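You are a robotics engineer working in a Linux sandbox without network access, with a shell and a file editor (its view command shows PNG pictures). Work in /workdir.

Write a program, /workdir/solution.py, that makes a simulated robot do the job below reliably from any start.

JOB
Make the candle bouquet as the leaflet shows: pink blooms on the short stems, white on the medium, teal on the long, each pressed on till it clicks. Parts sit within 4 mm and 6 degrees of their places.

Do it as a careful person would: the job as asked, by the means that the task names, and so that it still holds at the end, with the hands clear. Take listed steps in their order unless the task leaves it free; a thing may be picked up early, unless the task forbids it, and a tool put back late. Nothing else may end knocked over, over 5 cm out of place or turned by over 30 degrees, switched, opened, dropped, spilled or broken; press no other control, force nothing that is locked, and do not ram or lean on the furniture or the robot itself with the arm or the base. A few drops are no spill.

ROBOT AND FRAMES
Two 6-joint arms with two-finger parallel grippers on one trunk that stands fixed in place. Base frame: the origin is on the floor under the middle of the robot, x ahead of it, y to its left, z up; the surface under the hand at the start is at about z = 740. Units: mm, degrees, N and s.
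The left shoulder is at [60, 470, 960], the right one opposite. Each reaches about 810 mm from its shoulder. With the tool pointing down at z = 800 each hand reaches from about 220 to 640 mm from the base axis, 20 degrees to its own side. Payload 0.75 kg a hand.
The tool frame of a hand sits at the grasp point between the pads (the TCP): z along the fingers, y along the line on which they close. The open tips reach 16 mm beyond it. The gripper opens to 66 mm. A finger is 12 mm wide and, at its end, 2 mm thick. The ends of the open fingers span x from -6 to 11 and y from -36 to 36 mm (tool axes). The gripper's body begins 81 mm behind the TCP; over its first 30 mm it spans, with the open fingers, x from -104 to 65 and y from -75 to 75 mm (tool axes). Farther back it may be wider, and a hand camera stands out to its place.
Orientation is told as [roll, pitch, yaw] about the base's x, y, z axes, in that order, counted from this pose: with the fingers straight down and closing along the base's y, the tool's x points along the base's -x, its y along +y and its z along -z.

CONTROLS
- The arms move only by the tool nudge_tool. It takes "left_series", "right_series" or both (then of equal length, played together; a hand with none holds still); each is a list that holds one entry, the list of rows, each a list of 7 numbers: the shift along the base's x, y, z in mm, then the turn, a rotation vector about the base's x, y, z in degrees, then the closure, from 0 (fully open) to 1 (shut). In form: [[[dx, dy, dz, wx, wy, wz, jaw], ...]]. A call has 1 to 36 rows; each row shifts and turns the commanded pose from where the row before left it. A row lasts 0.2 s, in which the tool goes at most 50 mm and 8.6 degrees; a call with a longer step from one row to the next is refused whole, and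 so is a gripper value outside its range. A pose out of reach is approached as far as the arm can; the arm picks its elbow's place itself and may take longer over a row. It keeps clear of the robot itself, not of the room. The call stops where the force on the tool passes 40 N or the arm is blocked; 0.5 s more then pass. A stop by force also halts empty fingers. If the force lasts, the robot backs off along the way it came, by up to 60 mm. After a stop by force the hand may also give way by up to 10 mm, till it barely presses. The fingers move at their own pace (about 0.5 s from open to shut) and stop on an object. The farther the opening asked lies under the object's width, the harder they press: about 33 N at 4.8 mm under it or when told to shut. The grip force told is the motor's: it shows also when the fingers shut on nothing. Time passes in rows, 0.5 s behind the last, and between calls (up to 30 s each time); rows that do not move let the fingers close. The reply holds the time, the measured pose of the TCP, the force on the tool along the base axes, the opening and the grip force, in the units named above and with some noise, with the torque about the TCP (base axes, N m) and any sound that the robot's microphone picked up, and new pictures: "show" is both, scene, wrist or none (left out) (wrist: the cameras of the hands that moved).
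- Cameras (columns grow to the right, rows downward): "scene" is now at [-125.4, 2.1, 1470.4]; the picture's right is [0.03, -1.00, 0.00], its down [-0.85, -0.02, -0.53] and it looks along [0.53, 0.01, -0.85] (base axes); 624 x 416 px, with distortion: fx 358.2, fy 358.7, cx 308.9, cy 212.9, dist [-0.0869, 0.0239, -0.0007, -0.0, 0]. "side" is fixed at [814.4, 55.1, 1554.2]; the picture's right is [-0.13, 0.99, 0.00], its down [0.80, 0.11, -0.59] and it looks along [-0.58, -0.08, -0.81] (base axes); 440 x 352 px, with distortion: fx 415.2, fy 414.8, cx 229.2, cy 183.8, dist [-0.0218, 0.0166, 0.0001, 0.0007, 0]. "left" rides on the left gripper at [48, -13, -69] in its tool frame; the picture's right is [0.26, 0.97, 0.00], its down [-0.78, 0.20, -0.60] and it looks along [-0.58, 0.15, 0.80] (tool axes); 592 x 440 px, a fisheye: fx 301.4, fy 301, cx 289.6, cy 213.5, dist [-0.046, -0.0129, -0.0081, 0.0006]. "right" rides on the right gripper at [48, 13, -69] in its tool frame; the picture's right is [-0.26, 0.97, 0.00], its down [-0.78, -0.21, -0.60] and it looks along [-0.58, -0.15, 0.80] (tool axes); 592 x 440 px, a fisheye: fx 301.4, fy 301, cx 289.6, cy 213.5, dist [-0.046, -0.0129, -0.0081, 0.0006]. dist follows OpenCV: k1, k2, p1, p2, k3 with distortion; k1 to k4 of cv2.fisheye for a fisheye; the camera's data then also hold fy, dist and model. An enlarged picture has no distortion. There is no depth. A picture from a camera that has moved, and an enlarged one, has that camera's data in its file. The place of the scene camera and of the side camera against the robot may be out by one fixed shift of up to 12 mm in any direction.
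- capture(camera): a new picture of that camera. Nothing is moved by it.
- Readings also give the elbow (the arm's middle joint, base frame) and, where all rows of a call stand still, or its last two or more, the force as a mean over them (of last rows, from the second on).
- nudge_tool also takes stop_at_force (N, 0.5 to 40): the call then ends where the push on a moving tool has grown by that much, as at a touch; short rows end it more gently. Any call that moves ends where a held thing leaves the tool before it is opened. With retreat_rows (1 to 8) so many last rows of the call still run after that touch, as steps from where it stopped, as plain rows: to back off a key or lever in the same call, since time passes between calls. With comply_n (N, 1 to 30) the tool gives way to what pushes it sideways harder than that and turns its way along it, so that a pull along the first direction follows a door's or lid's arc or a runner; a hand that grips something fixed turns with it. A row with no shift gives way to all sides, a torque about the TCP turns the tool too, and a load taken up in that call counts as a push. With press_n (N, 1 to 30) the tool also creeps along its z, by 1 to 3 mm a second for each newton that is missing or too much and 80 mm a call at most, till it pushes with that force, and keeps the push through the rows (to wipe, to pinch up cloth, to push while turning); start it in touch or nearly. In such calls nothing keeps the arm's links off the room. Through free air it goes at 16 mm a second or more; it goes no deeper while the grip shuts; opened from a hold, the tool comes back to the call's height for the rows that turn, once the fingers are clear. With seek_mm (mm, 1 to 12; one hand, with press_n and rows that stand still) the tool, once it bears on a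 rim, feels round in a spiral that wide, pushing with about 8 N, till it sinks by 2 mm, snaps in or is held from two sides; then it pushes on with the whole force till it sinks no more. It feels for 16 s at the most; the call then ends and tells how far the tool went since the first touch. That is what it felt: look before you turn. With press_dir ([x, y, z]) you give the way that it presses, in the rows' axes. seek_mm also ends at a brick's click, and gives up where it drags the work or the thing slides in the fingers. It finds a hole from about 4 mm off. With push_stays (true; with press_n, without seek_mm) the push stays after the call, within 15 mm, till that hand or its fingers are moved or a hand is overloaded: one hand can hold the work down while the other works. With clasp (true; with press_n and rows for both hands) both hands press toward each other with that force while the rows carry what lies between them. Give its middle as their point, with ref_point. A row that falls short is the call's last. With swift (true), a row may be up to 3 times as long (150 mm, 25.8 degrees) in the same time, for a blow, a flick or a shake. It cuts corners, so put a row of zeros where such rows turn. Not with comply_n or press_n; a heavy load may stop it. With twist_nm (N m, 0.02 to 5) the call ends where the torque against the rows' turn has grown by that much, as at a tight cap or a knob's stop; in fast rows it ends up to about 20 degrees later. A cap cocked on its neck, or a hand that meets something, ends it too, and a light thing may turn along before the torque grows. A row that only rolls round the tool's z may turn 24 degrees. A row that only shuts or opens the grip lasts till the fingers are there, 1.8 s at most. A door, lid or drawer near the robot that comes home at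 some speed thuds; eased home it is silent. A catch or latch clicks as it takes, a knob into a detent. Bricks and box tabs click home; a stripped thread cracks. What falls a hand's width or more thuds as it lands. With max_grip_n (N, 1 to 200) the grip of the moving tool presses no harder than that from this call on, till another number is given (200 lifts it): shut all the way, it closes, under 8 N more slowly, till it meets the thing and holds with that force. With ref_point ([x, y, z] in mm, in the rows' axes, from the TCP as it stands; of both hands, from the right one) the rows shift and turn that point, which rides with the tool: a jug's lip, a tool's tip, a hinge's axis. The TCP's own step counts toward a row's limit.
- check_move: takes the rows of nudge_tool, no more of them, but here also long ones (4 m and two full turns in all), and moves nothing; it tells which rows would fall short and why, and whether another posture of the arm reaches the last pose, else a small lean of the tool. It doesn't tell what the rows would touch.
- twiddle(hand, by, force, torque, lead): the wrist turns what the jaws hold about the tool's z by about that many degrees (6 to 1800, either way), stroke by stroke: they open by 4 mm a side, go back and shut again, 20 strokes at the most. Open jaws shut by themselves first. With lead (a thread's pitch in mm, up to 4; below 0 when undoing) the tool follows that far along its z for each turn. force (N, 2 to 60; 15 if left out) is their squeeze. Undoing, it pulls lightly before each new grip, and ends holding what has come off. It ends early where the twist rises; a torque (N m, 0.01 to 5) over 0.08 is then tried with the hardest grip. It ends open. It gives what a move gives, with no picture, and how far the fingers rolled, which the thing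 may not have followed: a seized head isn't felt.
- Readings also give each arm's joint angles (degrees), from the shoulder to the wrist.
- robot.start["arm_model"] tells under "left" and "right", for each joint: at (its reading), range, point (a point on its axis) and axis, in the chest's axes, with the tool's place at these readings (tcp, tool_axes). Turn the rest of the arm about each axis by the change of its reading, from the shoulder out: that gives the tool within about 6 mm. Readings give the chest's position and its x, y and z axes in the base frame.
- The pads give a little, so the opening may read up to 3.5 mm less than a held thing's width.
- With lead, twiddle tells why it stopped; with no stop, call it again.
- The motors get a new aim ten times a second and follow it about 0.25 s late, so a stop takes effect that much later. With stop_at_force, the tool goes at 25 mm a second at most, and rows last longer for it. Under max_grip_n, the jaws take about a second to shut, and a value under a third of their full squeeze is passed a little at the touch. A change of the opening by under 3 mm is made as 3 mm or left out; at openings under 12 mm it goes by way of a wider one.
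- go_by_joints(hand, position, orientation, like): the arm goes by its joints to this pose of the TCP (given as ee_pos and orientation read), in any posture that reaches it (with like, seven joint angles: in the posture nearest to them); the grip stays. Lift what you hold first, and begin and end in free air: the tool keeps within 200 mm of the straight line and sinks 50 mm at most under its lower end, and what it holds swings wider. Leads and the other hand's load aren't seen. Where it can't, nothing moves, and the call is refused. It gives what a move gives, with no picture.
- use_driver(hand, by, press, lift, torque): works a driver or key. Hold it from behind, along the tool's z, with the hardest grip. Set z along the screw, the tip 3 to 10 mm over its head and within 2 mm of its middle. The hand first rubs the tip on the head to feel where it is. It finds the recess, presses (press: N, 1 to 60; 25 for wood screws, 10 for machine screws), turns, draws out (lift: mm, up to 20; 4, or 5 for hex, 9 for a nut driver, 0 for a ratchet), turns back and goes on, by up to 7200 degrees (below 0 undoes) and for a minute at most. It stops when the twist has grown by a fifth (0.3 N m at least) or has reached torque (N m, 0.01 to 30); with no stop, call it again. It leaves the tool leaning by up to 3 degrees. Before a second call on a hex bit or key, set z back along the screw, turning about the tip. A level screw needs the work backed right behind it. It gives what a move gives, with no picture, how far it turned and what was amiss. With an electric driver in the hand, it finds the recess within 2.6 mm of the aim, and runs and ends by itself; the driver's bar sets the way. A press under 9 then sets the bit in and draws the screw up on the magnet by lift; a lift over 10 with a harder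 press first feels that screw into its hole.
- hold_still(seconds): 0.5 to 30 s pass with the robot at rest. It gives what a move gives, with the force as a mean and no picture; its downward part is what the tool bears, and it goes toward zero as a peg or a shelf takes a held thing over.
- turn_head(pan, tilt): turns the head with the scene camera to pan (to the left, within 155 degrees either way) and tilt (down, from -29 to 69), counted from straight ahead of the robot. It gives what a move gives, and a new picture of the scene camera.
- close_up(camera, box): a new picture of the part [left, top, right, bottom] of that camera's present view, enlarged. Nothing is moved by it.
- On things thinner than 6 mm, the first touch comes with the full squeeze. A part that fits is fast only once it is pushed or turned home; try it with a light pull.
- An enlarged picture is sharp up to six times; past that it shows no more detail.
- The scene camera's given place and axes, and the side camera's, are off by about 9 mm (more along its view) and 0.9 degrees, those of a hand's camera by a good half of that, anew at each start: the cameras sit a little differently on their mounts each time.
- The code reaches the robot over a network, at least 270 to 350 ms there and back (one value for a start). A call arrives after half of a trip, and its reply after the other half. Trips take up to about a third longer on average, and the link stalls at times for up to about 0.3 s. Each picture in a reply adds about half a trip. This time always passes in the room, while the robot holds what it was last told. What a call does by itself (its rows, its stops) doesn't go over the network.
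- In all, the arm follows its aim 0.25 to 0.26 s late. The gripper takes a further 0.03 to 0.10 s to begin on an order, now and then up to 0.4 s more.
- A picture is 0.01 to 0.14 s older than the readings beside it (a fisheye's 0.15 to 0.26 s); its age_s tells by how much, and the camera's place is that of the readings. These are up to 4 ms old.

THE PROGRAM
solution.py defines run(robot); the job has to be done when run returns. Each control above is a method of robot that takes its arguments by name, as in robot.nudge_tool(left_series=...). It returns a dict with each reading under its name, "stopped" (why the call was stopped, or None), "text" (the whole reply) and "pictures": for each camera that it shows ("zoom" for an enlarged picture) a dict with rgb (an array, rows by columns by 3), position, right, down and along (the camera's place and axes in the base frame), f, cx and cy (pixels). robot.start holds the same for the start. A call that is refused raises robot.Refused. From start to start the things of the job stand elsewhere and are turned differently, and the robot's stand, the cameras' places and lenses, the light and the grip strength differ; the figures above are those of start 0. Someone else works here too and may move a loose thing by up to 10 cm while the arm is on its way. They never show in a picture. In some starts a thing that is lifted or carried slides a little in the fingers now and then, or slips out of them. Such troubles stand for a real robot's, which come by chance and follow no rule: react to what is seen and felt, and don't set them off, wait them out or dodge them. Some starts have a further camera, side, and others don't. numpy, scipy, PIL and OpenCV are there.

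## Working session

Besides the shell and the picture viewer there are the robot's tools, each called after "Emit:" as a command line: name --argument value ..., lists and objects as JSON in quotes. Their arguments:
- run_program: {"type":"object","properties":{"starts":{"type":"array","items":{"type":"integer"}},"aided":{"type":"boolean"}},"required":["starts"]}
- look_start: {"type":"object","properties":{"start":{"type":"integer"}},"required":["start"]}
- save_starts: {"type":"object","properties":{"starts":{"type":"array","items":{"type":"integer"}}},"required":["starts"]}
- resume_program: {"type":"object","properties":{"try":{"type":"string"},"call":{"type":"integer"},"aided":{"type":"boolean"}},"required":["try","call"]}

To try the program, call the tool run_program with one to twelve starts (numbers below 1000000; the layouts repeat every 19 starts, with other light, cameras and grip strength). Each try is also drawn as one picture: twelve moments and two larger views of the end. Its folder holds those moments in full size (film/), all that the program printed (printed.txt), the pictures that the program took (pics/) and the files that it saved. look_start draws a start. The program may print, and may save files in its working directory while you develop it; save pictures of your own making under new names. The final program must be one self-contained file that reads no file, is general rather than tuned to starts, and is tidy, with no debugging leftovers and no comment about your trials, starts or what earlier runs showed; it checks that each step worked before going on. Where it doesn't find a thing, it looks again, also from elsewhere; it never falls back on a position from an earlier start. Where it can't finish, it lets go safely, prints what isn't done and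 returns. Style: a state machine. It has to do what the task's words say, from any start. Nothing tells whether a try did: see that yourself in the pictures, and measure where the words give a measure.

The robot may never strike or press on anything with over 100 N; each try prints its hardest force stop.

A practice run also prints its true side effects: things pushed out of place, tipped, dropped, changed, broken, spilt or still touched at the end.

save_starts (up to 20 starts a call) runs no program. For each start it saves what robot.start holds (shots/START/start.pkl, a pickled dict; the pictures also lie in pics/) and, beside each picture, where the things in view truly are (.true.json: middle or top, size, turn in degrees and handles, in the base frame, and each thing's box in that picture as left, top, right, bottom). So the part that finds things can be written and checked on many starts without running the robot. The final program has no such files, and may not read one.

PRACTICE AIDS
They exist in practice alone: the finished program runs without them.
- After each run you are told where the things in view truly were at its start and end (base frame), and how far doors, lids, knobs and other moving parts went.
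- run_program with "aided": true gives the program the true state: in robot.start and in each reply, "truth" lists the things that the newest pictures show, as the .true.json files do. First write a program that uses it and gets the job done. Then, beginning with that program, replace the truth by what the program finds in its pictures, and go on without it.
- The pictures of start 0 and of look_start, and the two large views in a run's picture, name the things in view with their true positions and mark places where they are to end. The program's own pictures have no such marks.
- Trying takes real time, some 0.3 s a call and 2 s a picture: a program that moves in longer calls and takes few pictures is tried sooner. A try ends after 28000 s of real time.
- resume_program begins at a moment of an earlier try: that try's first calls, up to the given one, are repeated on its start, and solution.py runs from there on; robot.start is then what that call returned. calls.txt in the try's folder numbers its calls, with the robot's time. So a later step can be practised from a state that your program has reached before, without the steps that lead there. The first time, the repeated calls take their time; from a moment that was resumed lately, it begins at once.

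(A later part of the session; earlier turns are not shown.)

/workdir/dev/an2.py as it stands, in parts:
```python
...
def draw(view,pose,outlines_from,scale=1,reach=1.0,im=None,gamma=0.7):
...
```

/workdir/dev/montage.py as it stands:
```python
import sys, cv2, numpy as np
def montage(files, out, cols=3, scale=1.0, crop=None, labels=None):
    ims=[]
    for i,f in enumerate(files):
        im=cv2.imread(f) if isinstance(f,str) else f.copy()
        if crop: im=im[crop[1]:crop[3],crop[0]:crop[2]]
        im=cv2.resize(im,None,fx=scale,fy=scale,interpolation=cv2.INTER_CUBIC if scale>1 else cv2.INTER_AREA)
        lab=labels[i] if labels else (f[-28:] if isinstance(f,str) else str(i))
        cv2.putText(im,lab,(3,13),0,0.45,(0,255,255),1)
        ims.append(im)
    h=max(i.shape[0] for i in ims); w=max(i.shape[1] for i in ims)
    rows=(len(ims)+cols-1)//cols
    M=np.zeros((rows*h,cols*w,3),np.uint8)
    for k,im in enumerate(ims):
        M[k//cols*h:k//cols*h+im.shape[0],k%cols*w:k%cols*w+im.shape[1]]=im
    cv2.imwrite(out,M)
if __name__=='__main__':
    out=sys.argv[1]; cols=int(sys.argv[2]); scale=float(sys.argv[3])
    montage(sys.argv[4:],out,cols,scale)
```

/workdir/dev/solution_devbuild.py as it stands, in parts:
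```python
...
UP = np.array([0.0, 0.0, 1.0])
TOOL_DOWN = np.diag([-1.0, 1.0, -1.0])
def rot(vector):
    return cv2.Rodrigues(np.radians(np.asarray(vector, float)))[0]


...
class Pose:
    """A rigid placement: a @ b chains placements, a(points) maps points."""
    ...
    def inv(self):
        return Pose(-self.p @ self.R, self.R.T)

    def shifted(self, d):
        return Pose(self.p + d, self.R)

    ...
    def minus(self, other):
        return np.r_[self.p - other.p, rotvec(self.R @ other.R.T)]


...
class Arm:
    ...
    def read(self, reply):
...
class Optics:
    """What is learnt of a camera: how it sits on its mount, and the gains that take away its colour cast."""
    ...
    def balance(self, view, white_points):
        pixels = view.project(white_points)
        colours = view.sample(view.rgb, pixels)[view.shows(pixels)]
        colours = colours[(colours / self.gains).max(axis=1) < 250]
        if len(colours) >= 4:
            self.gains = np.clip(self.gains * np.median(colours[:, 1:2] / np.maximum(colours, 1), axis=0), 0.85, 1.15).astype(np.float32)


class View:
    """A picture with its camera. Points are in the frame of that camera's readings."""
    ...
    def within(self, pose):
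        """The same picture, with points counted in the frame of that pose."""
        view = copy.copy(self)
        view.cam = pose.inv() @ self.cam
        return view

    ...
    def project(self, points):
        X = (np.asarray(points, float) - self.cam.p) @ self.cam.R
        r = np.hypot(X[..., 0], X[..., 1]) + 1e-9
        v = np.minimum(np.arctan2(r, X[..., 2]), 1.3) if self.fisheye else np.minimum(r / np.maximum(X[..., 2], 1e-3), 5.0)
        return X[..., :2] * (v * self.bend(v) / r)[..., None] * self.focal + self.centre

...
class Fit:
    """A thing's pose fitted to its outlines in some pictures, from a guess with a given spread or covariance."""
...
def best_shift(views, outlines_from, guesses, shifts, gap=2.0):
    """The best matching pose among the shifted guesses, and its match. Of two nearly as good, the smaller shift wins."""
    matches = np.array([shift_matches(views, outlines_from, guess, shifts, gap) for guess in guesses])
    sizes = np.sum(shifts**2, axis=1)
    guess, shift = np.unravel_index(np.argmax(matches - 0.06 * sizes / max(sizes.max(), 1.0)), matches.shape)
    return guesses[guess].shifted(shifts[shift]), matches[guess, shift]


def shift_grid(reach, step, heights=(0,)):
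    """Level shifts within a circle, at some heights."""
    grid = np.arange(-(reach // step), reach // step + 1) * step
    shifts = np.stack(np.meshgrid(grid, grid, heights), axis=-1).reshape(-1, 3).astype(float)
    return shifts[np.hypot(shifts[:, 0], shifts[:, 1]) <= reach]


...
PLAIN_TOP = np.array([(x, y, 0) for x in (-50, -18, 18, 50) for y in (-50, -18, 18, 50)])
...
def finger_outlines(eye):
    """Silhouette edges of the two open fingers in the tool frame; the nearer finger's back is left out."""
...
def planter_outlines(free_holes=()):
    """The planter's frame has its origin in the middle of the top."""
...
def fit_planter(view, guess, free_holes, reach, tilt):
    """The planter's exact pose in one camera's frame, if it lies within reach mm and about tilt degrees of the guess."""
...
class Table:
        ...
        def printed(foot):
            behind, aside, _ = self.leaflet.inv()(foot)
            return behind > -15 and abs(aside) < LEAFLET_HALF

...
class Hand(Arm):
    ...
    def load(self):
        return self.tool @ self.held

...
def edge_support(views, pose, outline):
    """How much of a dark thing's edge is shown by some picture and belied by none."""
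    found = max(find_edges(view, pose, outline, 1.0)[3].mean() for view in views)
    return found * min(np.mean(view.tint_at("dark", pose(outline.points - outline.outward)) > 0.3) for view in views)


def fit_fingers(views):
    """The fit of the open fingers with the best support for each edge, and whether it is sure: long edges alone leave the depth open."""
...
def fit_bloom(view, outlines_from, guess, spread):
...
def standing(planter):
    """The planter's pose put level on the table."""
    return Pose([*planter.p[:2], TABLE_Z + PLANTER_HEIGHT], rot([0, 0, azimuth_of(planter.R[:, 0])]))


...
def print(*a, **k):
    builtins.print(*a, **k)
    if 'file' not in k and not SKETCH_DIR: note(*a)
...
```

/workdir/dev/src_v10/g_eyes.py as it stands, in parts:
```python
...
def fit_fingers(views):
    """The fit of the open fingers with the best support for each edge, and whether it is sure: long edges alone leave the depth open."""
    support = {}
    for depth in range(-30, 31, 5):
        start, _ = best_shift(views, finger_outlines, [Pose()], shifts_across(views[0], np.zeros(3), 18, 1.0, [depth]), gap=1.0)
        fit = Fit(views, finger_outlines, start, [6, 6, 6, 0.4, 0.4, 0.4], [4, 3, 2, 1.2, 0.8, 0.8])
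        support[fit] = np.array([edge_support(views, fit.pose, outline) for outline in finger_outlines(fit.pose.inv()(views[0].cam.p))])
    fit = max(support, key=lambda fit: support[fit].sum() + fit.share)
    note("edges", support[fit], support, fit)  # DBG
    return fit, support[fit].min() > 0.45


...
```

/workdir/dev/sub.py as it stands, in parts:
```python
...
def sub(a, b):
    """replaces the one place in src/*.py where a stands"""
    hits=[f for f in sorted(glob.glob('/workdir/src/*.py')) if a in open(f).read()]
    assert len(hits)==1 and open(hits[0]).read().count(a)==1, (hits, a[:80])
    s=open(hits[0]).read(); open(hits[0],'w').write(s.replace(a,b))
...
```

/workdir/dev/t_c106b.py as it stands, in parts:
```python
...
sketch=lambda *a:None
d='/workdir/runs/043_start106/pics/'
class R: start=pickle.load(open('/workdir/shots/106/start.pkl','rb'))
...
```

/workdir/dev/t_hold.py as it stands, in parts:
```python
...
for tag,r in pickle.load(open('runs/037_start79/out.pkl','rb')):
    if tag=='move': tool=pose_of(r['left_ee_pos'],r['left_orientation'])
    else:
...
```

```bash
cd /workdir && cat dev/an2.py dev/t_lean.py dev/t_lean2.py dev/t_end.py dev/final.py; ls runs | tail -50 | tr '\n' ' '; cat runs/046_start106/notes.txt | head -40
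```

```text
import sys, json, glob, pickle, os
sys.path.insert(0,'/workdir/dev')
for _f in sorted(glob.glob('/workdir/src/*.py')): exec(compile(open(_f).read(),_f,'exec'))
from montage import montage
np.set_printoptions(precision=2, suppress=True, linewidth=200)
def load(f):
    p=json.load(open(f[:-4]+'.json')); p['rgb']=cv2.imread(f)[:,:,::-1].copy()
    for k in ('position','right','down','along'): p[k]=np.array(p[k])
    return p
def draw(view,pose,outlines_from,scale=1,reach=1.0,im=None,gamma=0.7):
    if im is None:
        im=(255*(np.ascontiguousarray(view.picture['rgb'][:,:,::-1])/255.)**gamma).astype(np.uint8)
        im=cv2.resize(im,None,fx=scale,fy=scale,interpolation=cv2.INTER_CUBIC)
    for o in outlines_from(pose.inv()(view.cam.p)):
        if not len(o.points): continue
        e,n,s,f,sh=find_edges(view,pose,o,reach); u=view.project(pose(o.points))
        for a,b,ok in zip(u,e,f):
            if np.abs(a).max()>5000: continue
            good=ok and np.linalg.norm(a-b)<max(1.1,0.25*np.median(s))
            cv2.circle(im,tuple(int(v) for v in np.round((a+.5)*scale-.5)),1,(255,0,255) if good else (0,0,255),-1)
    return im
def rectify(view,pose,xr,zr,k=20):
    # picture of the plane through the thing's axis that faces the camera
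    eye=pose.inv()(view.cam.p); a=unit(np.cross(UP,eye))
    X,Z=np.meshgrid(np.arange(xr[0],xr[1],1/k),np.arange(zr[1],zr[0],-1/k))
    im=view.sample(view.rgb,view.project(pose(X[...,None]*a+Z[...,None]*UP)))
    im=np.ascontiguousarray((255*(im/255)**.6).astype(np.uint8)[:,:,::-1])
    for z in range(int(zr[0]),int(zr[1])):
        y=int((zr[1]-z)*k); cv2.line(im,(0,y),(12 if z%5==0 else 5,y),(0,255,255))
        if z%5==0: cv2.putText(im,str(z),(14,y+4),0,.4,(0,255,255))
    for x in range(int(xr[0]),int(xr[1])):
        u=int((x-xr[0])*k); cv2.line(im,(u,0),(u,12 if x%5==0 else 5),(0,255,255))
    return im
exec(open('/workdir/dev/an2.py').read())
note=lambda *a:None
sketch=lambda *a:None
out=[]
for d in sorted(glob.glob('/workdir/runs/0[1234]*_start*'))[int(sys.argv[1])::2]:
    try: log=pickle.load(open(d+'/log.pkl','rb'))
    except Exception: continue
    if not isinstance(log,list) or len(log)<380 or 'finished' not in open(d+'/printed.txt').read(): continue
    T=[r['truth'] for n,k,r in log if isinstance(r,dict) and r.get('truth')]
    if not T: continue
    T=max(T[-4:],key=len)
    zs=sorted(glob.glob(d+'/pics/*_zoom.png'))
    b=[t for t in T if t['name'].startswith('planter')][0]
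    P=Pose([*b['centre'][:2],800],rot([0,0,b['yaw']]))
    op=Optics(); v=View(load(zs[-4]),op)
    if v.cam.p[2]<1300: print(d,'skip'); continue
    seen=fit_planter(v,P,[],34,1.5)
    if seen is None: print(d,'no planter'); continue
    op.balance(v,seen(PLAIN_TOP)); v=View(load(zs[-4]),op); w=View(load(zs[-1]),op)
    f=Fit([v],planter_outlines(),seen,[12,12,12,1.5,1.5,4],[2,1.2,1,0.8]); seen=f.pose
    w=w.within(seen@P.inv()); row={}
    for t in T:
        if 'bloom' in t['name'] and t['centre'][2]>850:
            c=np.array(t['centre']); k=np.linalg.norm(P(HOLES)[:,:2]-c[:2],axis=1).argmin(); h=P(HOLES[k])
            g=Pose([*h[:2],c[2]-13])
            g,m=best_shift([w],disc_outlines,[g],shift_grid(7,0.5),gap=0.8)
            fit=Fit([w],disc_outlines,g,[3,3,0.01,0.01,0.01,0.01],[1.5,1,0.6,0.4,0.4])
            row[k]=dict(name=t['name'],disc=(fit.pose.p-h)[:2],true=(c-h)[:2],share=fit.share,tilt=t['tilt'],yaw=b['yaw'])
    out.append((d,row,np.sqrt(np.diag(f.covariance))))
    if 0 in row: print(d[-14:],row[0]['disc'],row[0]['true'],round(row[0]['share'],2),np.sqrt(np.diag(f.covariance)),flush=True)
pickle.dump(out,open(f'/tmp/lean{sys.argv[1]}.pkl','wb'))
exec(open('/workdir/dev/an2.py').read())
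note=lambda *a:None
sketch=lambda *a:None
out=[]
for d in sorted(glob.glob('/workdir/runs/0[1234]*_start*'))[int(sys.argv[1])::2]:
    try: log=pickle.load(open(d+'/log.pkl','rb'))
    except Exception: continue
    if not isinstance(log,list) or len(log)<380 or 'finished' not in open(d+'/printed.txt').read(): continue
    T=[r['truth'] for n,k,r in log if isinstance(r,dict) and r.get('truth')]
    if not T or sum(n=='turn_head' for n,k,r in log)>1: continue
    T0=max(T[:6],key=len); T=max(T[-4:],key=len)
    zs=sorted(glob.glob(d+'/pics/*_zoom.png'))
    pl=lambda T:[Pose([*b['centre'][:2],800],rot([0,0,b['yaw']])) for b in T if b['name'].startswith('planter')][0]
    op=Optics(); v=View(load(zs[2]),op); seen=fit_planter(v,pl(T0),range(5),34,1.5)
    if seen is None: continue
    seen=fit_planter(v,seen,range(5),0,1.5); op.balance(v,seen(PLAIN_TOP))
    op.mount=v.cam.inv()@standing(seen)@seen.inv()@v.cam; G=standing(seen)
    v,w=View(load(zs[-4]),op),View(load(zs[-1]),op)
    true=np.array([t for t in T if t['name'].startswith('teal')][0]['centre'][:2])-pl(T).p[:2]; row=[true]
    s0=fit_planter(v,G,[],14,1.0)
    if s0 is None: continue
    for mode in range(3):
        if mode==0: s=Fit([v],planter_outlines(),s0,[12,12,12,1,1,4],[2,1.2,1,0.8]).pose
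        elif mode==1: s=Fit([v],planter_outlines(),standing(s0),[3,3,0.01,0.01,0.01,1],[3,2,1.2,0.8]).pose
        else: s=Fit([w],planter_outlines(),standing(s0),[3,3,0.01,0.01,0.01,1],[3,2,1.2,0.8]).pose
        u=w.within(s@standing(s).inv()); seat=standing(s).p+105*UP
        g,m=best_shift([u],disc_outlines,[Pose(seat)],shift_grid(7,0.5),gap=0.8)
        fit=fit_bloom(u,disc_outlines,g,[3,3,0.01,0.01,0.01,0.01]); row.append((fit.pose.p-seat)[:2]*0.92)
    else: out.append(row+[[fit.share,m]])
pickle.dump(out,open(f'/tmp/lean{sys.argv[1]}.pkl','wb'))
"""t_end.py RUN start x y yaw ...: bloom offsets from the head's last pictures"""
exec(open('/workdir/dev/an2.py').read())
note=lambda *a:None
sketch=lambda *a:None
for l in sys.stdin:
    v=l.split()
    if not v: continue
    d=f'/workdir/runs/{sys.argv[1]}_start{v[0]}'; zs=sorted(glob.glob(d+'/pics/*_zoom.png'))
    P=Pose([float(v[1]),float(v[2]),800],rot([0,0,float(v[3])])); op=Optics()
    seen=fit_planter(View(load(zs[-4]),op),P,[],34,1.5)
    if seen is None: print(v[0],'no planter'); continue
    op.balance(View(load(zs[-4]),op),seen(PLAIN_TOP))
    f=Fit([View(load(zs[-4]),op)],planter_outlines(),seen,[12,12,12,1.5,1.5,4],[2,1.2,1,0.8])
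    w=View(load(zs[-1]),op).within(f.pose@P.inv()); out=[]
    for k,h in enumerate(P(HOLES)):
        best=None
        for kind in (['long'] if k==0 else ['short','medium']):
            g=Pose([*h[:2],760+STEM_LENGTH[kind]-9]); g,m=best_shift([w],disc_outlines,[g],shift_grid(6,0.5),gap=0.8)
            fit=Fit([w],disc_outlines,g,[3,3,0.01,0.01,0.01,0.01],[1.5,1,0.6,0.4,0.4])
            if best is None or fit.share>best[0]: best=(fit.share,kind,np.linalg.norm((fit.pose.p-h)[:2]))
        L=STEM_LENGTH[best[1]]
        out.append(f"{k}:{BLOOM_FOR[best[1]]} {0.5+(best[2]-0.5)*(L+4-38)/(L+16.3-38):.1f}" if best[0]>0.6 else f"{k}:hidden")
    print(v[0],out,'tilt sd %.2f'%np.sqrt(f.covariance[3,3]))
import sys,glob,pickle,numpy as np
def report(T):
    b=[t for t in T if t['name'].startswith('planter')][0]; c=np.array(b['centre'][:2]); a=np.radians(b['yaw']); R=np.array([[np.cos(a),-np.sin(a)],[np.sin(a),np.cos(a)]])
    H=c+np.array([[0,0],[36,36],[-36,36],[-36,-36],[36,-36]])@R.T; out=[]
    for t in T:
        if 'stem' in t['name'] or 'bloom' in t['name']:
            d=np.array(t['centre'][:2])-H; d=d[np.linalg.norm(d,axis=1).argmin()]
            out.append(f"{t['name'][:2]} ({d[0]:.1f},{d[1]:.1f}) z{t['centre'][2]:.0f} t{t.get('tilt','')}")
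    return ' | '.join(out)
if __name__=='__main__':
  for d in sorted(glob.glob(f'/workdir/runs/{sys.argv[1]}_start*')):
    log=pickle.load(open(d+'/log.pkl','rb')); T=[r['truth'] for n,k,r in log if isinstance(r,dict) and r.get('truth')]
    print(d.split('/')[-1],report(max(T[-4:],key=len)))
033_start77 033_start78 033_start79 033_start80 033_start81 033_start82 033_start83 033_start84 033_start85 034_start79 035_start79 036_start79 037_start79 038_start0 038_start39 038_start79 040_start1003 040_start1011 040_start1015 040_start1019 040_start38 040_start47 040_start79 041_start38 042_start86 042_start87 042_start88 042_start89 042_start90 042_start91 042_start92 042_start93 042_start94 042_start95 042_start96 042_start97 043_start100 043_start101 043_start102 043_start103 043_start104 043_start105 043_start106 043_start107 043_start108 043_start109 043_start98 043_start99 045_start106 046_start106 [0 0s] == PREPARE
[6 9s] planter [-7.08 -4.83 11.26  0.72 -0.38 -0.52] 180 1.0
[8 9s] survey planter [386.56 168.34] 2.5 rack [300.8 263. ] 0 leaflet (array([597., 131.]), 6) [('p', 458, -42), ('w', 344, -86), ('p', 266, 122), ('w', 290, 8), ('t', 494, -216)]
[9 9s]    errors [('pl', [-6, 3]), ('lo', [-10, 4]), ('pi', [-7, 4]), ('wh', [-7, 4]), ('pi', [-6, 3]), ('wh', [-6, 4]), ('te', [-6, 4])]
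[10 17s] empty 0.0
[13 24s] edges [1. 1. 1. 1. 1.] {<<run_path>.Fit object at 0x7f7571053d90>: array([0.88, 0.77, 0.11, 0.  , 0.  ]), <<run_path>.Fit object at 0x7f7571053c50>: array([1., 1., 1., 1., 1.]), <<run_path>.Fit object at 0x7f75707c56e0>: array([1., 1., 1., 1., 1.]), <<run_path>.Fit object at 0x7f75707c5cd0>: array([1., 1., 1., 1., 1.]), <<run_path>.Fit object at 0x7f7571065490>: array([1., 1., 1., 1., 1.]), <<run_path>.Fit object at 0x7f75707e5040>: array([1., 1., 1., 1., 1.]), <<run_path>.Fit object at 0x7f75707e47c0>: array([1., 1., 1., 1., 1.]), <<run_path>.Fit object at 0x7f75710ce550>: array([1., 1., 1., 1., 1.]), <<run_path>.Fit object at 0x7f75710ce650>: array([1., 1., 1., 1., 1.]), <<run_path>.Fit object at 0x7f75827ecd70>: array([0., 0., 1., 1., 0.]), <<run_path>.Fit object at 0x7f7582196990>: array([0., 0., 1., 1., 0.]), <<run_path>.Fit object at 0x7f757080cc90>: array([0.  , 0.  , 1.  , 0.94, 0.  ]), <<run_path>.Fit object at 0x7f757080c750>: array([0.02, 0.  , 1.  , 1.  , 0.  ])} <<run_path>.Fit object at 0x7f7571053c50>
[13 24s] mount left [ 2.48 -6.17 -2.11  0.13 -0.28 -0.21] 110 0.86 True
[14 24s] planter [ 2.25  2.13 -3.32 -0.72  0.97 -0.52] 170 0.79
[14 24s] offset left [ 1.75  5.18 -1.59] [3.56 6.52 0.  ] [-0.16 -1.2   0.01] [1.   1.   1.02]
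[16 34s] empty 0.0
[19 42s] edges [1. 1. 1. 1. 1.] {<<run_path>.Fit object at 0x7f75707c9850>: array([0.01, 0.  , 1.  , 1.  , 0.12]), <<run_path>.Fit object at 0x7f75707c9490>: array([0.  , 0.08, 1.  , 1.  , 0.25]), <<run_path>.Fit object at 0x7f757066c730>: array([0.  , 0.08, 1.  , 1.  , 0.25]), <<run_path>.Fit object at 0x7f757066c5d0>: array([1., 1., 1., 1., 1.]), <<run_path>.Fit object at 0x7f75707bbe30>: array([1., 1., 1., 1., 1.]), <<run_path>.Fit object at 0x7f757082e170>: array([1., 1., 1., 1., 1.]), <<run_path>.Fit object at 0x7f75707d8e60>: array([1., 1., 1., 1., 1.]), <<run_path>.Fit object at 0x7f75708628d0>: array([1.  , 0.88, 1.  , 1.  , 1.  ]), <<run_path>.Fit object at 0x7f75708627d0>: array([1.  , 0.88, 1.  , 1.  , 1.  ]), <<run_path>.Fit object at 0x7f75710a51d0>: array([0.04, 0.  , 1.  , 1.  , 0.  ]), <<run_path>.Fit object at 0x7f7570824910>: array([0.04, 0.  , 1.  , 1.  , 0.  ]), <<run_path>.Fit object at 0x7f7570824830>: array([0., 0., 1., 1., 0.]), <<run_path>.Fit object at 0x7f75708248a0>: array([0., 0., 1., 1., 0.])} <<run_path>.Fit object at 0x7f757066c5d0>
[19 42s] mount right [-0.58 -0.39  0.52  0.14 -0.08  0.21] 119 0.93 True
[20 42s] planter [ 0.2  -2.14  1.37 -2.73  0.73  0.16] 185 0.86
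[20 42s] offset right [  5.5  -11.49  -5.02] [ 6.77 -6.69  0.  ] [-0.21 -2.82  0.03] [0.97 1.   1.07]
[21 50s] == SURVEY
[21 50s] cpu 5 calls 21 time 50.5
```

```bash
cd /workdir && cat runs/043_start106/printed.txt; head -30 runs/043_start106/calls.txt; echo; cat runs/045_start106/printed.txt; cat runs/045_start106/notes.txt 2>/dev/null | cut -c1-200 | head -30; head -24 runs/046_start106/calls.txt; nproc
```

```text
Trouble: the left hand's camera doesn't show its fingers and the planter clearly
Trouble: the left hand's camera doesn't show its fingers and the planter clearly
The bouquet is finished.
1 2.3 s nudge_tool
2 7.4 s nudge_tool
3 8.9 s turn_head
4 9.4 s close_up
5 9.9 s close_up
6 10.7 s close_up
7 11.3 s close_up
8 11.8 s close_up
9 16.9 s nudge_tool
10 18.5 s nudge_tool
11 23.4 s nudge_tool
12 23.7 s capture
13 25.4 s close_up
14 27.1 s nudge_tool
15 28.1 s nudge_tool
16 33.0 s nudge_tool
17 34.4 s turn_head
18 34.8 s close_up
19 35.4 s close_up
20 35.9 s close_up
21 40.9 s nudge_tool
22 42.5 s nudge_tool
23 46.5 s nudge_tool
24 46.9 s capture
25 49.1 s close_up
26 50.7 s nudge_tool
27 51.8 s nudge_tool
28 55.8 s nudge_tool
29 57.2 s turn_head
30 57.7 s close_up

[ 47.82 -14.91 -69.12] [[0.258, 0.966, 0.003], [-0.773, 0.208, -0.599], [-0.579, 0.152, 0.801]] 0.193
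[ 47.82 -14.91 -69.12] [[0.258, 0.966, 0.003], [-0.773, 0.208, -0.599], [-0.579, 0.152, 0.801]] 0.204
1 2.3 s nudge_tool
2 7.4 s nudge_tool
3 8.9 s turn_head
4 9.4 s close_up
5 9.8 s close_up
6 10.7 s close_up
7 11.3 s close_up
8 11.8 s close_up
9 13.7 s capture
10 17.1 s nudge_tool
11 18.8 s nudge_tool
12 23.7 s nudge_tool
13 24.0 s capture
14 25.4 s close_up
15 30.8 s nudge_tool
16 34.0 s nudge_tool
17 35.7 s nudge_tool
18 41.9 s nudge_tool
19 42.2 s capture
20 43.7 s close_up
21 50.5 s nudge_tool
2
```

```bash
cd /workdir && cat dev/stop.py && sed -i 's/note("edges", support\[fit\], support, fit)/note("edges", support[fit])/' src/g_eyes.py && dev/build.sh dev/stop.py
```

```text
Job.survey = lambda self: State.DONE
```

Emit:
run_program --starts '[106]'

```text
start 106: the program ran to its end; ended at 50 s after 20 calls; force stops 0; side effects: none; picture: runs/047_start106/film.png
truly, at the start (base frame, mm): planter block middle [393.0, 165.0, 770.0], turned -88.0 degrees; short stem middle [310.0, 260.0, 792.0], turned -90.0 degrees; short stem middle [355.0, 260.0, 792.0], turned -90.0 degrees; medium stem middle [399.0, 260.0, 807.0], turned -90.0 degrees; medium stem middle [446.0, 261.0, 807.0], turned -90.0 degrees; long stem middle [492.0, 259.0, 822.0], turned -90.0 degrees; pink bloom candle middle [272.0, 119.0, 753.0], turned 57.0 degrees; pink bloom candle middle [465.0, -46.0, 753.0], turned -68.0 degrees; white bloom candle middle [296.0, 4.0, 753.0], turned 78.0 degrees; white bloom candle middle [351.0, -90.0, 753.0], turned -46.0 degrees; teal bloom candle middle [500.0, -220.0, 753.0], turned -62.0 degrees; bouquet leaflet middle [698.0, 136.0, 873.0], turned -85.0 degrees
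truly, at the end (base frame, mm): planter block middle [393.0, 165.0, 770.0], turned -88.0 degrees; short stem middle [310.0, 260.0, 792.0], turned -90.0 degrees; short stem middle [355.0, 260.0, 792.0], turned -90.0 degrees; medium stem middle [399.0, 260.0, 807.0], turned -90.0 degrees; medium stem middle [446.0, 261.0, 807.0], turned -90.0 degrees; long stem middle [492.0, 259.0, 822.0], turned -90.0 degrees; pink bloom candle middle [272.0, 119.0, 753.0], turned 57.0 degrees; pink bloom candle middle [465.0, -46.0, 753.0], turned -68.0 degrees; white bloom candle middle [296.0, 4.0, 753.0], turned 78.0 degrees; white bloom candle middle [351.0, -90.0, 753.0], turned -46.0 degrees; teal bloom candle middle [500.0, -220.0, 753.0], turned -62.0 degrees; silicone plug middle [500.0, -613.0, 753.0], turned -90.0 degrees
cpu 5 calls 20 time 50.0
```

```bash
cd /workdir && cut -c1-200 runs/047_start106/notes.txt; for i in 012_left 013_zoom; do ls runs/043_start106/pics | head -12 | tr '\n' ' '; break; done; echo; ls runs/047_start106/pics | tr '\n' ' '; diff <(cat src/*.py | grep -v '# DBG$') dev/solution_final_v10.py && echo same
```

```text
[0 0s] == PREPARE
[6 9s] planter [-7.07 -4.83 11.25  0.72 -0.38 -0.52] 180 1.0
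[8 9s] survey planter [386.56 168.35] 2.5 rack [300.8 263. ] 0 leaflet (array([597., 131.]), 6) [('p', 458, -42), ('w', 344, -86), ('p', 266, 122), ('w', 290, 8), ('t', 494, -216)]
[9 17s] empty 0.0
[12 23s] edges [1.   1.   1.   0.94 1.  ]
[12 23s] mount left [ 2.43 -6.11 -1.91  0.17 -0.22 -0.08] 105 0.82 True
[13 23s] planter [ 2.33  2.32 -3.17 -0.66  0.93 -0.4 ] 178 0.8
[13 23s] offset left [ 1.82  5.37 -1.45] [3.57 6.6  0.  ] [-0.13 -1.14  0.  ] [1.   1.   1.02]
[15 34s] empty 0.0
[18 41s] edges [1. 1. 1. 1. 1.]
[18 41s] mount right [-0.67 -0.47  0.61  0.07 -0.19  0.  ] 126 0.98 True
[19 41s] planter [-0.92  0.02  3.34 -2.84  0.79 -0.07] 187 0.87
[19 41s] offset right [  5.43 -12.    -5.12] [ 6.81 -7.06  0.  ] [-0.18 -2.94  0.02] [0.97 1.   1.06]
[20 50s] == SURVEY
[20 50s] cpu 5 calls 20 time 50.0
000_left.json 000_left.png 000_right.json 000_right.png 000_scene.json 000_scene.png 000_side.json 000_side.png 004_scene.json 004_scene.png 005_zoom.json 005_zoom.png 
000_left.json 000_left.png 000_right.json 000_right.png 000_scene.json 000_scene.png 000_side.json 000_side.png 004_scene.json 004_scene.png 005_zoom.json 005_zoom.png 006_zoom.json 006_zoom.png 007_zoom.json 007_zoom.png 008_zoom.json 008_zoom.png 009_zoom.json 009_zoom.png 015_left.json 015_left.png 016_zoom.json 016_zoom.png 023_right.json 023_right.png 024_zoom.json 024_zoom.png same
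```

```bash
cd /workdir && ls runs/043_start106/pics | head -50 | grep png | tr '\n' ' '; cat runs/047_start106/calls.txt | sed -n 9,14p; for r in 043 047; do for f in 000_left 015_left 016_zoom; do python3 - <<E
import json
try: print('$r','$f',json.load(open('runs/${r}_start106/pics/$f.json')))
except Exception as e: print(e)
E
done; done
```

```text
000_left.png 000_right.png 000_scene.png 000_side.png 004_scene.png 005_zoom.png 006_zoom.png 007_zoom.png 008_zoom.png 009_zoom.png 015_left.png 016_zoom.png 021_scene.png 022_zoom.png 023_zoom.png 024_zoom.png 030_left.png 031_zoom.png 036_scene.png 037_zoom.png 038_zoom.png 039_zoom.png 044_left.png 046_zoom.png 054_right.png 9 16.6 s nudge_tool
10 18.2 s nudge_tool
11 23.1 s nudge_tool
12 23.4 s capture
13 24.9 s close_up
14 30.3 s nudge_tool
043 000_left {'position': [320.2, 281.4, 1106.4], 'right': [-0.2558, 0.9666, 0.0134], 'down': [0.7831, 0.1991, 0.5893], 'along': [0.567, 0.1611, -0.8078], 'f': 301.4, 'cx': 289.6, 'cy': 213.5, 'fy': 301.0, 'dist': [-0.046, -0.0129, -0.0081, 0.0006], 'model': 'fisheye', 'age_s': 0.218}
043 015_left {'position': [250.2, 48.6, 958.3], 'right': [-0.6857, 0.7262, -0.0493], 'down': [0.4055, 0.4373, 0.8027], 'along': [0.6045, 0.5304, -0.5943], 'f': 301.4, 'cx': 289.6, 'cy': 213.5, 'fy': 301.0, 'dist': [-0.046, -0.0129, -0.0081, 0.0006], 'model': 'fisheye', 'age_s': 0.193}
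043 016_zoom {'position': [250.2, 48.6, 958.3], 'right': [-0.6857, 0.7262, -0.0494], 'down': [0.4054, 0.4374, 0.8027], 'along': [0.6045, 0.5304, -0.5943], 'f': 370.6, 'cx': 290.6, 'cy': 423.4, 'age_s': 0.221}
047 000_left {'position': [320.2, 281.4, 1106.4], 'right': [-0.2558, 0.9666, 0.0134], 'down': [0.7831, 0.1991, 0.5893], 'along': [0.567, 0.1611, -0.8078], 'f': 301.4, 'cx': 289.6, 'cy': 213.5, 'fy': 301.0, 'dist': [-0.046, -0.0129, -0.0081, 0.0006], 'model': 'fisheye', 'age_s': 0.218}
047 015_left {'position': [249.9, 49.7, 958.2], 'right': [-0.6853, 0.7269, -0.046], 'down': [0.4072, 0.4347, 0.8033], 'along': [0.6038, 0.5317, -0.5939], 'f': 301.4, 'cx': 289.6, 'cy': 213.5, 'fy': 301.0, 'dist': [-0.046, -0.0129, -0.0081, 0.0006], 'model': 'fisheye', 'age_s': 0.192}
047 016_zoom {'position': [249.9, 49.7, 958.2], 'right': [-0.6853, 0.7269, -0.046], 'down': [0.4072, 0.4347, 0.8033], 'along': [0.6038, 0.5317, -0.5939], 'f': 363.7, 'cx': 307.1, 'cy': 419.7, 'age_s': 0.192}
```

```bash
cd /workdir && cat > /tmp/t106.py <<'E'
exec(open('/workdir/dev/an2.py').read())
note=lambda *a:None
log=pickle.load(open('/workdir/runs/047_start106/log.pkl','rb'))
print([k for k in log[12][2].keys()])
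def pose(r): return Pose(r['left_ee_pos'],Rotation.from_euler('xyz',r['left_orientation'],degrees=True).as_matrix()@TOOL_DOWN)
d='/workdir/runs/043_start106/pics/'
v0=View(load(d+'000_left.png'),Optics()).within(pose(log[0][2])); print(v0.cam.p)
v47=View(load('/workdir/runs/047_start106/pics/015_left.png'),Optics()); print(v47.within(pose(log[11][2])).cam.p, v47.within(pose(log[12][2])).cam.p)
v1=View(load(d+'015_left.png'),Optics())
for dy in (-2,-1.5,-0.9,0,0.9,2):
    v1.cam=v0.cam.shifted([0,dy,0])
    fit,sure=fit_fingers([v0,v1]); 
    print(dy,fit.pose.minus(Pose()),fit.count,sure,[round(edge_support([v0,v1],fit.pose,o),2) for o in finger_outlines(fit.pose.inv()(v0.cam.p))])
E
python3 /tmp/t106.py
```

```text
['stopped', 'text', 'taken', 'pictures']
[ 47.96 -14.   -68.66]Traceback (most recent call last):
  File "/tmp/t106.py", line 8, in <module>
    v47=View(load('/workdir/runs/047_start106/pics/015_left.png'),Optics()); print(v47.within(pose(log[11][2])).cam.p, v47.within(pose(log[12][2])).cam.p)
                                                                                                                                  ~~~~^^^^^^^^^^^^
  File "/tmp/t106.py", line 5, in pose
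    def pose(r): return Pose(r['left_ee_pos'],Rotation.from_euler('xyz',r['left_orientation'],degrees=True).as_matrix()@TOOL_DOWN)
                             ~^^^^^^^^^^^^^^^
KeyError: 'left_ee_pos'
```

```bash
cd /workdir && sed -i 's/, v47.within(pose(log\[12\]\[2\])).cam.p)/)/' /tmp/t106.py && python3 /tmp/t106.py
```

```text
['stopped', 'text', 'taken', 'pictures']
[ 47.96 -14.   -68.66]
[ 47.67 -13.79 -68.57]
-2 [ 2.45 -8.19 -1.87  0.04 -0.13 -0.26] 62 False [np.float64(1.0), np.float64(1.0), np.float64(0.0), np.float64(1.0), np.float64(1.0)]
-1.5 [ 2.44 -7.7  -1.87  0.03 -0.14 -0.27] 67 False [np.float64(1.0), np.float64(1.0), np.float64(0.0), np.float64(1.0), np.float64(1.0)]
-0.9 [ 2.4  -7.09 -1.86  0.04 -0.11 -0.32] 84 True [np.float64(1.0), np.float64(1.0), np.float64(1.0), np.float64(1.0), np.float64(1.0)]
0 [ 2.51 -6.16 -1.96  0.09 -0.17 -0.23] 111 True [np.float64(1.0), np.float64(1.0), np.float64(1.0), np.float64(1.0), np.float64(1.0)]
0.9 [ 2.68 -5.25 -1.96  0.1  -0.06  0.09] 74 True [np.float64(1.0), np.float64(1.0), np.float64(1.0), np.float64(1.0), np.float64(1.0)]
2 [ 3.78 -5.31 -4.56  0.24 -0.16 -0.1 ] 61 True [np.float64(1.0), np.float64(1.0), np.float64(1.0), np.float64(0.81), np.float64(1.0)]
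```

```bash
cd /workdir && python3 - <<'E'
exec(open('dev/sub.py').read())
E
cat dev/sub.py; cat > dev/t_lean3.py <<'E'
exec(open('/workdir/dev/an2.py').read())
note=lambda *a:None
sketch=lambda *a:None
out=[]
for d in sorted(glob.glob('/workdir/runs/0[1234]*_start*'))[int(sys.argv[1])::2]:
    try: log=pickle.load(open(d+'/log.pkl','rb'))
    except Exception: continue
    if not isinstance(log,list) or len(log)<380 or 'finished' not in open(d+'/printed.txt').read(): continue
    T=[r['truth'] for n,k,r in log if isinstance(r,dict) and r.get('truth')]
    if not T or sum(n=='turn_head' for n,k,r in log)>1: continue
    T0=max(T[:6],key=len); T=max(T[-4:],key=len)
    zs=sorted(glob.glob(d+'/pics/*_zoom.png'))
    pl=lambda T:[Pose([*b['centre'][:2],800],rot([0,0,b['yaw']])) for b in T if b['name'].startswith('planter')][0]
    op=Optics(); v=View(load(zs[2]),op); seen=fit_planter(v,pl(T0),range(5),34,1.5)
    if seen is None: continue
    seen=fit_planter(v,seen,range(5),0,1.5); op.balance(v,seen(PLAIN_TOP))
    op.mount=v.cam.inv()@standing(seen)@seen.inv()@v.cam; G=standing(seen)
    v,w=View(load(zs[-4]),op),View(load(zs[-1]),op)
    teal=[t for t in T if t['name'].startswith('teal')][0]
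    true=np.array(teal['centre'][:2])-pl(T).p[:2]
    s0=fit_planter(v,G,[],14,1.0)
    if s0 is None: continue
    s=Fit([v],planter_outlines(),standing(s0),[3,3,0.01,0.01,0.01,1],[3,2,1.2,0.8]).pose
    u=w.within(s@standing(s).inv()); seat=standing(s).p+105*UP
    g,m=best_shift([u],disc_outlines,[Pose(seat)],shift_grid(7,0.5),gap=0.8)
    fit=fit_bloom(u,disc_outlines,g,[3,3,0.01,0.01,0.01,0.01]); meas=(fit.pose.p-seat)[:2]*0.92
    print(d[-14:],'true',true,'z',teal['centre'][2],'tilt',teal['tilt'],'meas',meas,'err',meas-true,'share %.2f'%fit.share,'moved',(s.p-G.p)[:2],flush=True)
    c=u.project(fit.pose([0,0,25])).astype(int); im=draw(u,fit.pose,disc_outlines,scale=3,reach=0.6)
    cv2.imwrite('/tmp/ln_'+d.split('/')[-1]+'.png',im[max(3*c[1]-120,0):3*c[1]+120,max(3*c[0]-120,0):3*c[0]+120])
E
(python3 dev/t_lean3.py 0 > /tmp/l0.txt & python3 dev/t_lean3.py 1 > /tmp/l1.txt; wait); cat /tmp/l0.txt /tmp/l1.txt | sort
```

```text
import glob
def sub(a, b):
    """replaces the one place in src/*.py where a stands"""
    hits=[f for f in sorted(glob.glob('/workdir/src/*.py')) if a in open(f).read()]
    assert len(hits)==1 and open(hits[0]).read().count(a)==1, (hits, a[:80])
    s=open(hits[0]).read(); open(hits[0],'w').write(s.replace(a,b))
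def cut(start, end, new):
    """replaces from start up to (not including) end"""
    hits=[f for f in sorted(glob.glob('/workdir/src/*.py')) if start in open(f).read()]
    assert len(hits)==1, (hits,start)
    s=open(hits[0]).read(); assert s.count(start)==1, start
    i=s.index(start); j=s.index(end,i+1) if end else len(s); open(hits[0],'w').write(s[:i]+new+s[j:])
/040_start1003 true [-3. -3.] z 918.0 tilt 2 meas [-2.75 -2.63] err [0.25 0.37] share 0.89 moved [-0.31 -0.05]
/040_start1011 true [-2. -2.] z 918.0 tilt 1 meas [-1.82 -2.18] err [ 0.18 -0.18] share 0.96 moved [-0.71  0.38]
/040_start1015 true [-1.  4.] z 918.0 tilt 1 meas [-0.33  3.48] err [ 0.67 -0.52] share 0.92 moved [ 0.06 -0.05]
/040_start1019 true [-3.  3.] z 918.0 tilt 2 meas [-1.44  2.73] err [ 1.56 -0.27] share 0.78 moved [-0.02  0.01]
ns/014_start13 true [3. 1.] z 918.0 tilt 1 meas [3.6  0.78] err [ 0.6  -0.22] share 0.92 moved [-0.49  0.33]
ns/015_start10 true [2. 3.] z 918.0 tilt 1 meas [2.24 2.56] err [ 0.24 -0.44] share 0.88 moved [-0.02  0.01]
ns/015_start11 true [ 2. -1.] z 918.0 tilt 1 meas [ 2.82 -1.29] err [ 0.82 -0.29] share 0.92 moved [-0.2   0.11]
ns/015_start14 true [-3.  2.] z 918.0 tilt 1 meas [-1.42  1.49] err [ 1.58 -0.51] share 0.73 moved [-0.17  0.16]
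ns/021_start12 true [-4.  0.] z 918.0 tilt 1 meas [-2.12 -0.37] err [ 1.88 -0.37] share 0.76 moved [-0.05  0.71]
ns/021_start15 true [-2.  0.] z 918.0 tilt 1 meas [-2.42  0.19] err [-0.42  0.19] share 0.89 moved [-0.01  0.05]
ns/021_start16 true [ 3. -1.] z 918.0 tilt 1 meas [ 3.01 -1.02] err [ 0.01 -0.02] share 0.92 moved [-0.07 -0.02]
ns/021_start17 true [-2.  1.] z 918.0 tilt 1 meas [-1.59  0.44] err [ 0.41 -0.56] share 0.78 moved [-0.16  0.11]
ns/021_start18 true [-1. -4.] z 918.0 tilt 1 meas [-0.25 -3.26] err [0.75 0.74] share 0.88 moved [-0.    0.08]
ns/022_start16 true [-3.  2.] z 918.0 tilt 1 meas [-1.78  2.27] err [1.22 0.27] share 0.82 moved [-0.04 -0.03]
ns/022_start18 true [0. 3.] z 918.0 tilt 2 meas [-0.02  3.65] err [-0.02  0.65] share 0.84 moved [-0.14  0.12]
ns/022_start31 true [-1. -1.] z 918.0 tilt 1 meas [-0.5  -1.45] err [ 0.5  -0.45] share 0.92 moved [ 0.06 -0.06]
ns/022_start32 true [3. 1.] z 918.0 tilt 1 meas [3.77 0.18] err [ 0.77 -0.82] share 0.92 moved [-0.16 -0.05]
ns/022_start33 true [-1.  0.] z 918.0 tilt 0 meas [0.91 0.09] err [1.91 0.09] share 0.73 moved [-0.56  0.78]
ns/022_start34 true [ 0. -3.] z 918.0 tilt 1 meas [ 0.35 -3.38] err [ 0.35 -0.38] share 0.91 moved [-0.24 -0.33]
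ns/022_start35 true [1. 3.] z 918.0 tilt 1 meas [1.47 3.22] err [0.47 0.22] share 0.72 moved [-0.38 -0.39]
ns/022_start36 true [ 2. -2.] z 918.0 tilt 2 meas [ 2.18 -2.86] err [ 0.18 -0.86] share 0.93 moved [0.04 0.01]
ns/027_start39 true [ 0. -3.] z 918.0 tilt 1 meas [-0.45 -2.57] err [-0.45  0.43] share 0.86 moved [-0.03 -0.1 ]
ns/028_start37 true [1. 0.] z 918.0 tilt 0 meas [0.92 0.1 ] err [-0.08  0.1 ] share 0.91 moved [-0.26  0.3 ]
ns/028_start38 true [3. 0.] z 918.0 tilt 1 meas [3.37 0.36] err [0.37 0.36] share 0.88 moved [-0.82  0.43]
ns/028_start40 true [-4.  0.] z 918.0 tilt 1 meas [-3.26  0.03] err [0.74 0.03] share 0.91 moved [-0.31  0.31]
ns/029_start41 true [-1. -4.] z 918.0 tilt 2 meas [-0.14 -3.66] err [0.86 0.34] share 0.84 moved [-0.04  0.07]
ns/029_start43 true [3. 2.] z 918.0 tilt 2 meas [3.26 1.92] err [ 0.26 -0.08] share 0.93 moved [-0.13 -0.15]
ns/029_start44 true [1. 2.] z 918.0 tilt 1 meas [2.93 2.02] err [1.93 0.02] share 0.70 moved [-0.56 -0.85]
ns/029_start45 true [ 1. -3.] z 918.0 tilt 1 meas [ 1.63 -2.7 ] err [0.63 0.3 ] share 0.93 moved [-0.41  0.71]
ns/029_start46 true [1. 0.] z 918.0 tilt 0 meas [ 1.51 -0.41] err [ 0.51 -0.41] share 0.92 moved [-0.03  0.22]
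ns/029_start47 true [-3.  3.] z 918.0 tilt 1 meas [-1.15  2.61] err [ 1.85 -0.39] share 0.75 moved [-0.29 -0.05]
ns/029_start48 true [-3. -1.] z 918.0 tilt 2 meas [-3.43 -1.11] err [-0.43 -0.11] share 0.87 moved [-0.05 -0.03]
ns/029_start49 true [-3.  1.] z 918.0 tilt 1 meas [-1.7   1.58] err [1.3  0.58] share 0.70 moved [-0.08 -0.03]
ns/029_start50 true [-1.  3.] z 918.0 tilt 1 meas [-1.53  3.07] err [-0.53  0.07] share 0.88 moved [-2.51 -0.12]
ns/029_start51 true [-3.  0.] z 918.0 tilt 1 meas [-2.71  0.12] err [0.29 0.12] share 0.92 moved [-0.2  -0.32]
ns/029_start52 true [-2. -2.] z 918.0 tilt 1 meas [-0.03 -3.1 ] err [ 1.97 -1.1 ] share 0.74 moved [-0.33  0.47]
ns/030_start42 true [-2. -3.] z 918.0 tilt 2 meas [-1.36 -3.33] err [ 0.64 -0.33] share 0.82 moved [-0.39  0.44]
ns/030_start50 true [0. 2.] z 918.0 tilt 1 meas [0.39 2.65] err [0.39 0.65] share 0.86 moved [-0.12  0.11]
ns/030_start53 true [-1.  2.] z 918.0 tilt 1 meas [-1.24  1.74] err [-0.24 -0.26] share 0.91 moved [-0.32 -0.11]
ns/030_start54 true [-3. -1.] z 918.0 tilt 1 meas [-1.44 -1.59] err [ 1.56 -0.59] share 0.80 moved [-0.15  0.18]
ns/030_start55 true [2. 2.] z 918.0 tilt 1 meas [2.72 1.84] err [ 0.72 -0.16] share 0.89 moved [-0.    0.06]
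ns/030_start56 true [-3. -1.] z 918.0 tilt 1 meas [-2.52 -0.92] err [0.48 0.08] share 0.85 moved [-0.38  0.11]
ns/030_start57 true [-2. -2.] z 918.0 tilt 1 meas [-2.49 -2.6 ] err [-0.49 -0.6 ] share 0.91 moved [0.16 0.02]
ns/030_start58 true [2. 2.] z 918.0 tilt 1 meas [2.37 1.77] err [ 0.37 -0.23] share 0.88 moved [-0.11 -0.17]
ns/030_start59 true [-1. -3.] z 918.0 tilt 1 meas [-0.89 -3.21] err [ 0.11 -0.21] share 0.91 moved [-0.36 -0.03]
ns/030_start60 true [2. 3.] z 918.0 tilt 1 meas [2.12 2.55] err [ 0.12 -0.45] share 0.93 moved [-0.05  0.13]
ns/030_start61 true [-4.  1.] z 918.0 tilt 2 meas [-3.55  0.83] err [ 0.45 -0.17] share 0.82 moved [-0.36  0.18]
ns/030_start62 true [-1. -3.] z 918.0 tilt 1 meas [-0.88 -2.73] err [0.12 0.27] share 0.89 moved [-0.2  -0.36]
ns/031_start59 true [-1. -3.] z 918.0 tilt 1 meas [-0.85 -2.9 ] err [0.15 0.1 ] share 0.95 moved [-0.04 -0.03]
ns/031_start63 true [3. 1.] z 918.0 tilt 1 meas [3.14 1.04] err [0.14 0.04] share 0.92 moved [-0.33 -0.06]
ns/031_start64 true [-1. -3.] z 918.0 tilt 1 meas [-1.12 -3.01] err [-0.12 -0.01] share 0.91 moved [-0.3  -0.19]
ns/031_start65 true [ 2. -1.] z 918.0 tilt 1 meas [ 2.45 -1.56] err [ 0.45 -0.56] share 0.88 moved [-0.07  0.06]
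ns/031_start66 true [-1. -2.] z 918.0 tilt 1 meas [ 0.69 -2.22] err [ 1.69 -0.22] share 0.74 moved [-0.08 -0.02]
ns/031_start67 true [-1.  1.] z 918.0 tilt 1 meas [-1.2   1.01] err [-0.2   0.01] share 0.93 moved [-0.02 -0.07]
ns/031_start68 true [ 3. -2.] z 918.0 tilt 1 meas [ 3.83 -1.5 ] err [0.83 0.5 ] share 0.69 moved [-0.34  0.32]
ns/031_start69 true [-1.  3.] z 918.0 tilt 1 meas [-0.13  3.56] err [0.87 0.56] share 0.91 moved [-0.09  0.09]
ns/031_start70 true [-2.  3.] z 918.0 tilt 1 meas [-0.13  2.99] err [ 1.87 -0.01] share 0.72 moved [-0.02  0.02]
ns/031_start71 true [ 0. -1.] z 918.0 tilt 0 meas [ 2.17 -0.47] err [2.17 0.53] share 0.72 moved [ 0.56 -0.38]
ns/031_start72 true [-2. -3.] z 918.0 tilt 1 meas [-2.1  -2.41] err [-0.1   0.59] share 0.88 moved [ 0.17 -0.19]
ns/031_start73 true [-1.  3.] z 918.0 tilt 1 meas [0.1  2.43] err [ 1.1  -0.57] share 0.77 moved [-0.05  0.14]
ns/032_start59 true [-3.  0.] z 918.0 tilt 1 meas [-3.09  0.39] err [-0.09  0.39] share 0.92 moved [-0.04 -0.06]
ns/032_start63 true [ 1. -1.] z 918.0 tilt 0 meas [ 0.7  -0.96] err [-0.3   0.04] share 0.91 moved [-1.06 -0.85]
ns/032_start64 true [ 3. -1.] z 918.0 tilt 1 meas [ 3.22 -1.22] err [ 0.22 -0.22] share 0.89 moved [-0.25 -0.03]
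ns/032_start65 true [ 2. -3.] z 918.0 tilt 1 meas [ 1.43 -3.16] err [-0.57 -0.16] share 0.92 moved [-0.12  0.04]
ns/038_start39 true [-3. -1.] z 918.0 tilt 1 meas [-1.77 -1.12] err [ 1.23 -0.12] share 0.76 moved [-0.01 -0.09]
ns/038_start79 true [1. 3.] z 918.0 tilt 1 meas [1.56 2.69] err [ 0.56 -0.31] share 0.89 moved [0.01 0.09]
ns/040_start38 true [-1.  4.] z 918.0 tilt 2 meas [-0.85  3.61] err [ 0.15 -0.39] share 0.86 moved [-0.27  0.25]
ns/040_start47 true [ 0. -3.] z 918.0 tilt 1 meas [ 0.76 -3.2 ] err [ 0.76 -0.2 ] share 0.71 moved [-0.63  0.17]
ns/040_start79 true [-1.  4.] z 918.0 tilt 2 meas [-0.34  3.52] err [ 0.66 -0.48] share 0.82 moved [0.03 0.09]
uns/014_start2 true [ 0. -3.] z 918.0 tilt 1 meas [ 0.49 -3.32] err [ 0.49 -0.32] share 0.88 moved [-0.1   0.01]
uns/014_start5 true [-3. -1.] z 918.0 tilt 2 meas [-2.05 -1.47] err [ 0.95 -0.47] share 0.75 moved [-0.41 -0.85]
uns/015_start0 true [-1. -1.] z 918.0 tilt 1 meas [-1.4  -1.01] err [-0.4  -0.01] share 0.91 moved [-0.66  0.56]
uns/015_start1 true [-1. -3.] z 918.0 tilt 1 meas [-1.46 -2.76] err [-0.46  0.24] share 0.91 moved [-0.31 -0.15]
uns/015_start3 true [-4.  0.] z 918.0 tilt 2 meas [-3.7   0.08] err [0.3  0.08] share 0.84 moved [-0.31  0.12]
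uns/015_start4 true [ 1. -3.] z 918.0 tilt 1 meas [ 2.56 -2.68] err [1.56 0.32] share 0.59 moved [-0.23 -0.07]
uns/015_start6 true [-1.  3.] z 918.0 tilt 1 meas [-1.94  2.89] err [-0.94 -0.11] share 0.88 moved [-0.58 -0.54]
uns/015_start7 true [-3. -3.] z 918.0 tilt 2 meas [-2.19 -2.74] err [0.81 0.26] share 0.87 moved [-0.58  0.23]
uns/015_start8 true [-3.  0.] z 918.0 tilt 1 meas [-1.8  -0.56] err [ 1.2  -0.56] share 0.76 moved [-0.12  0.03]
uns/015_start9 true [-2.  2.] z 918.0 tilt 1 meas [-1.29  2.44] err [0.71 0.44] share 0.72 moved [-0.07  0.23]
uns/021_start0 true [-3. -2.] z 918.0 tilt 2 meas [-3.09 -1.98] err [-0.09  0.02] share 0.91 moved [-0.52  0.5 ]
uns/038_start0 true [-4.  1.] z 918.0 tilt 2 meas [-3.62  0.74] err [ 0.38 -0.26] share 0.92 moved [-0.16 -0.04]
```

```bash
cd /workdir && python3 dev/montage.py /tmp/m.png 4 1.3 /tmp/ln_031_start71.png /tmp/ln_031_start70.png /tmp/ln_029_start52.png /tmp/ln_029_start44.png /tmp/ln_022_start33.png /tmp/ln_021_start12.png /tmp/ln_032_start59.png /tmp/ln_031_start63.png
```

```text
(no output)
```

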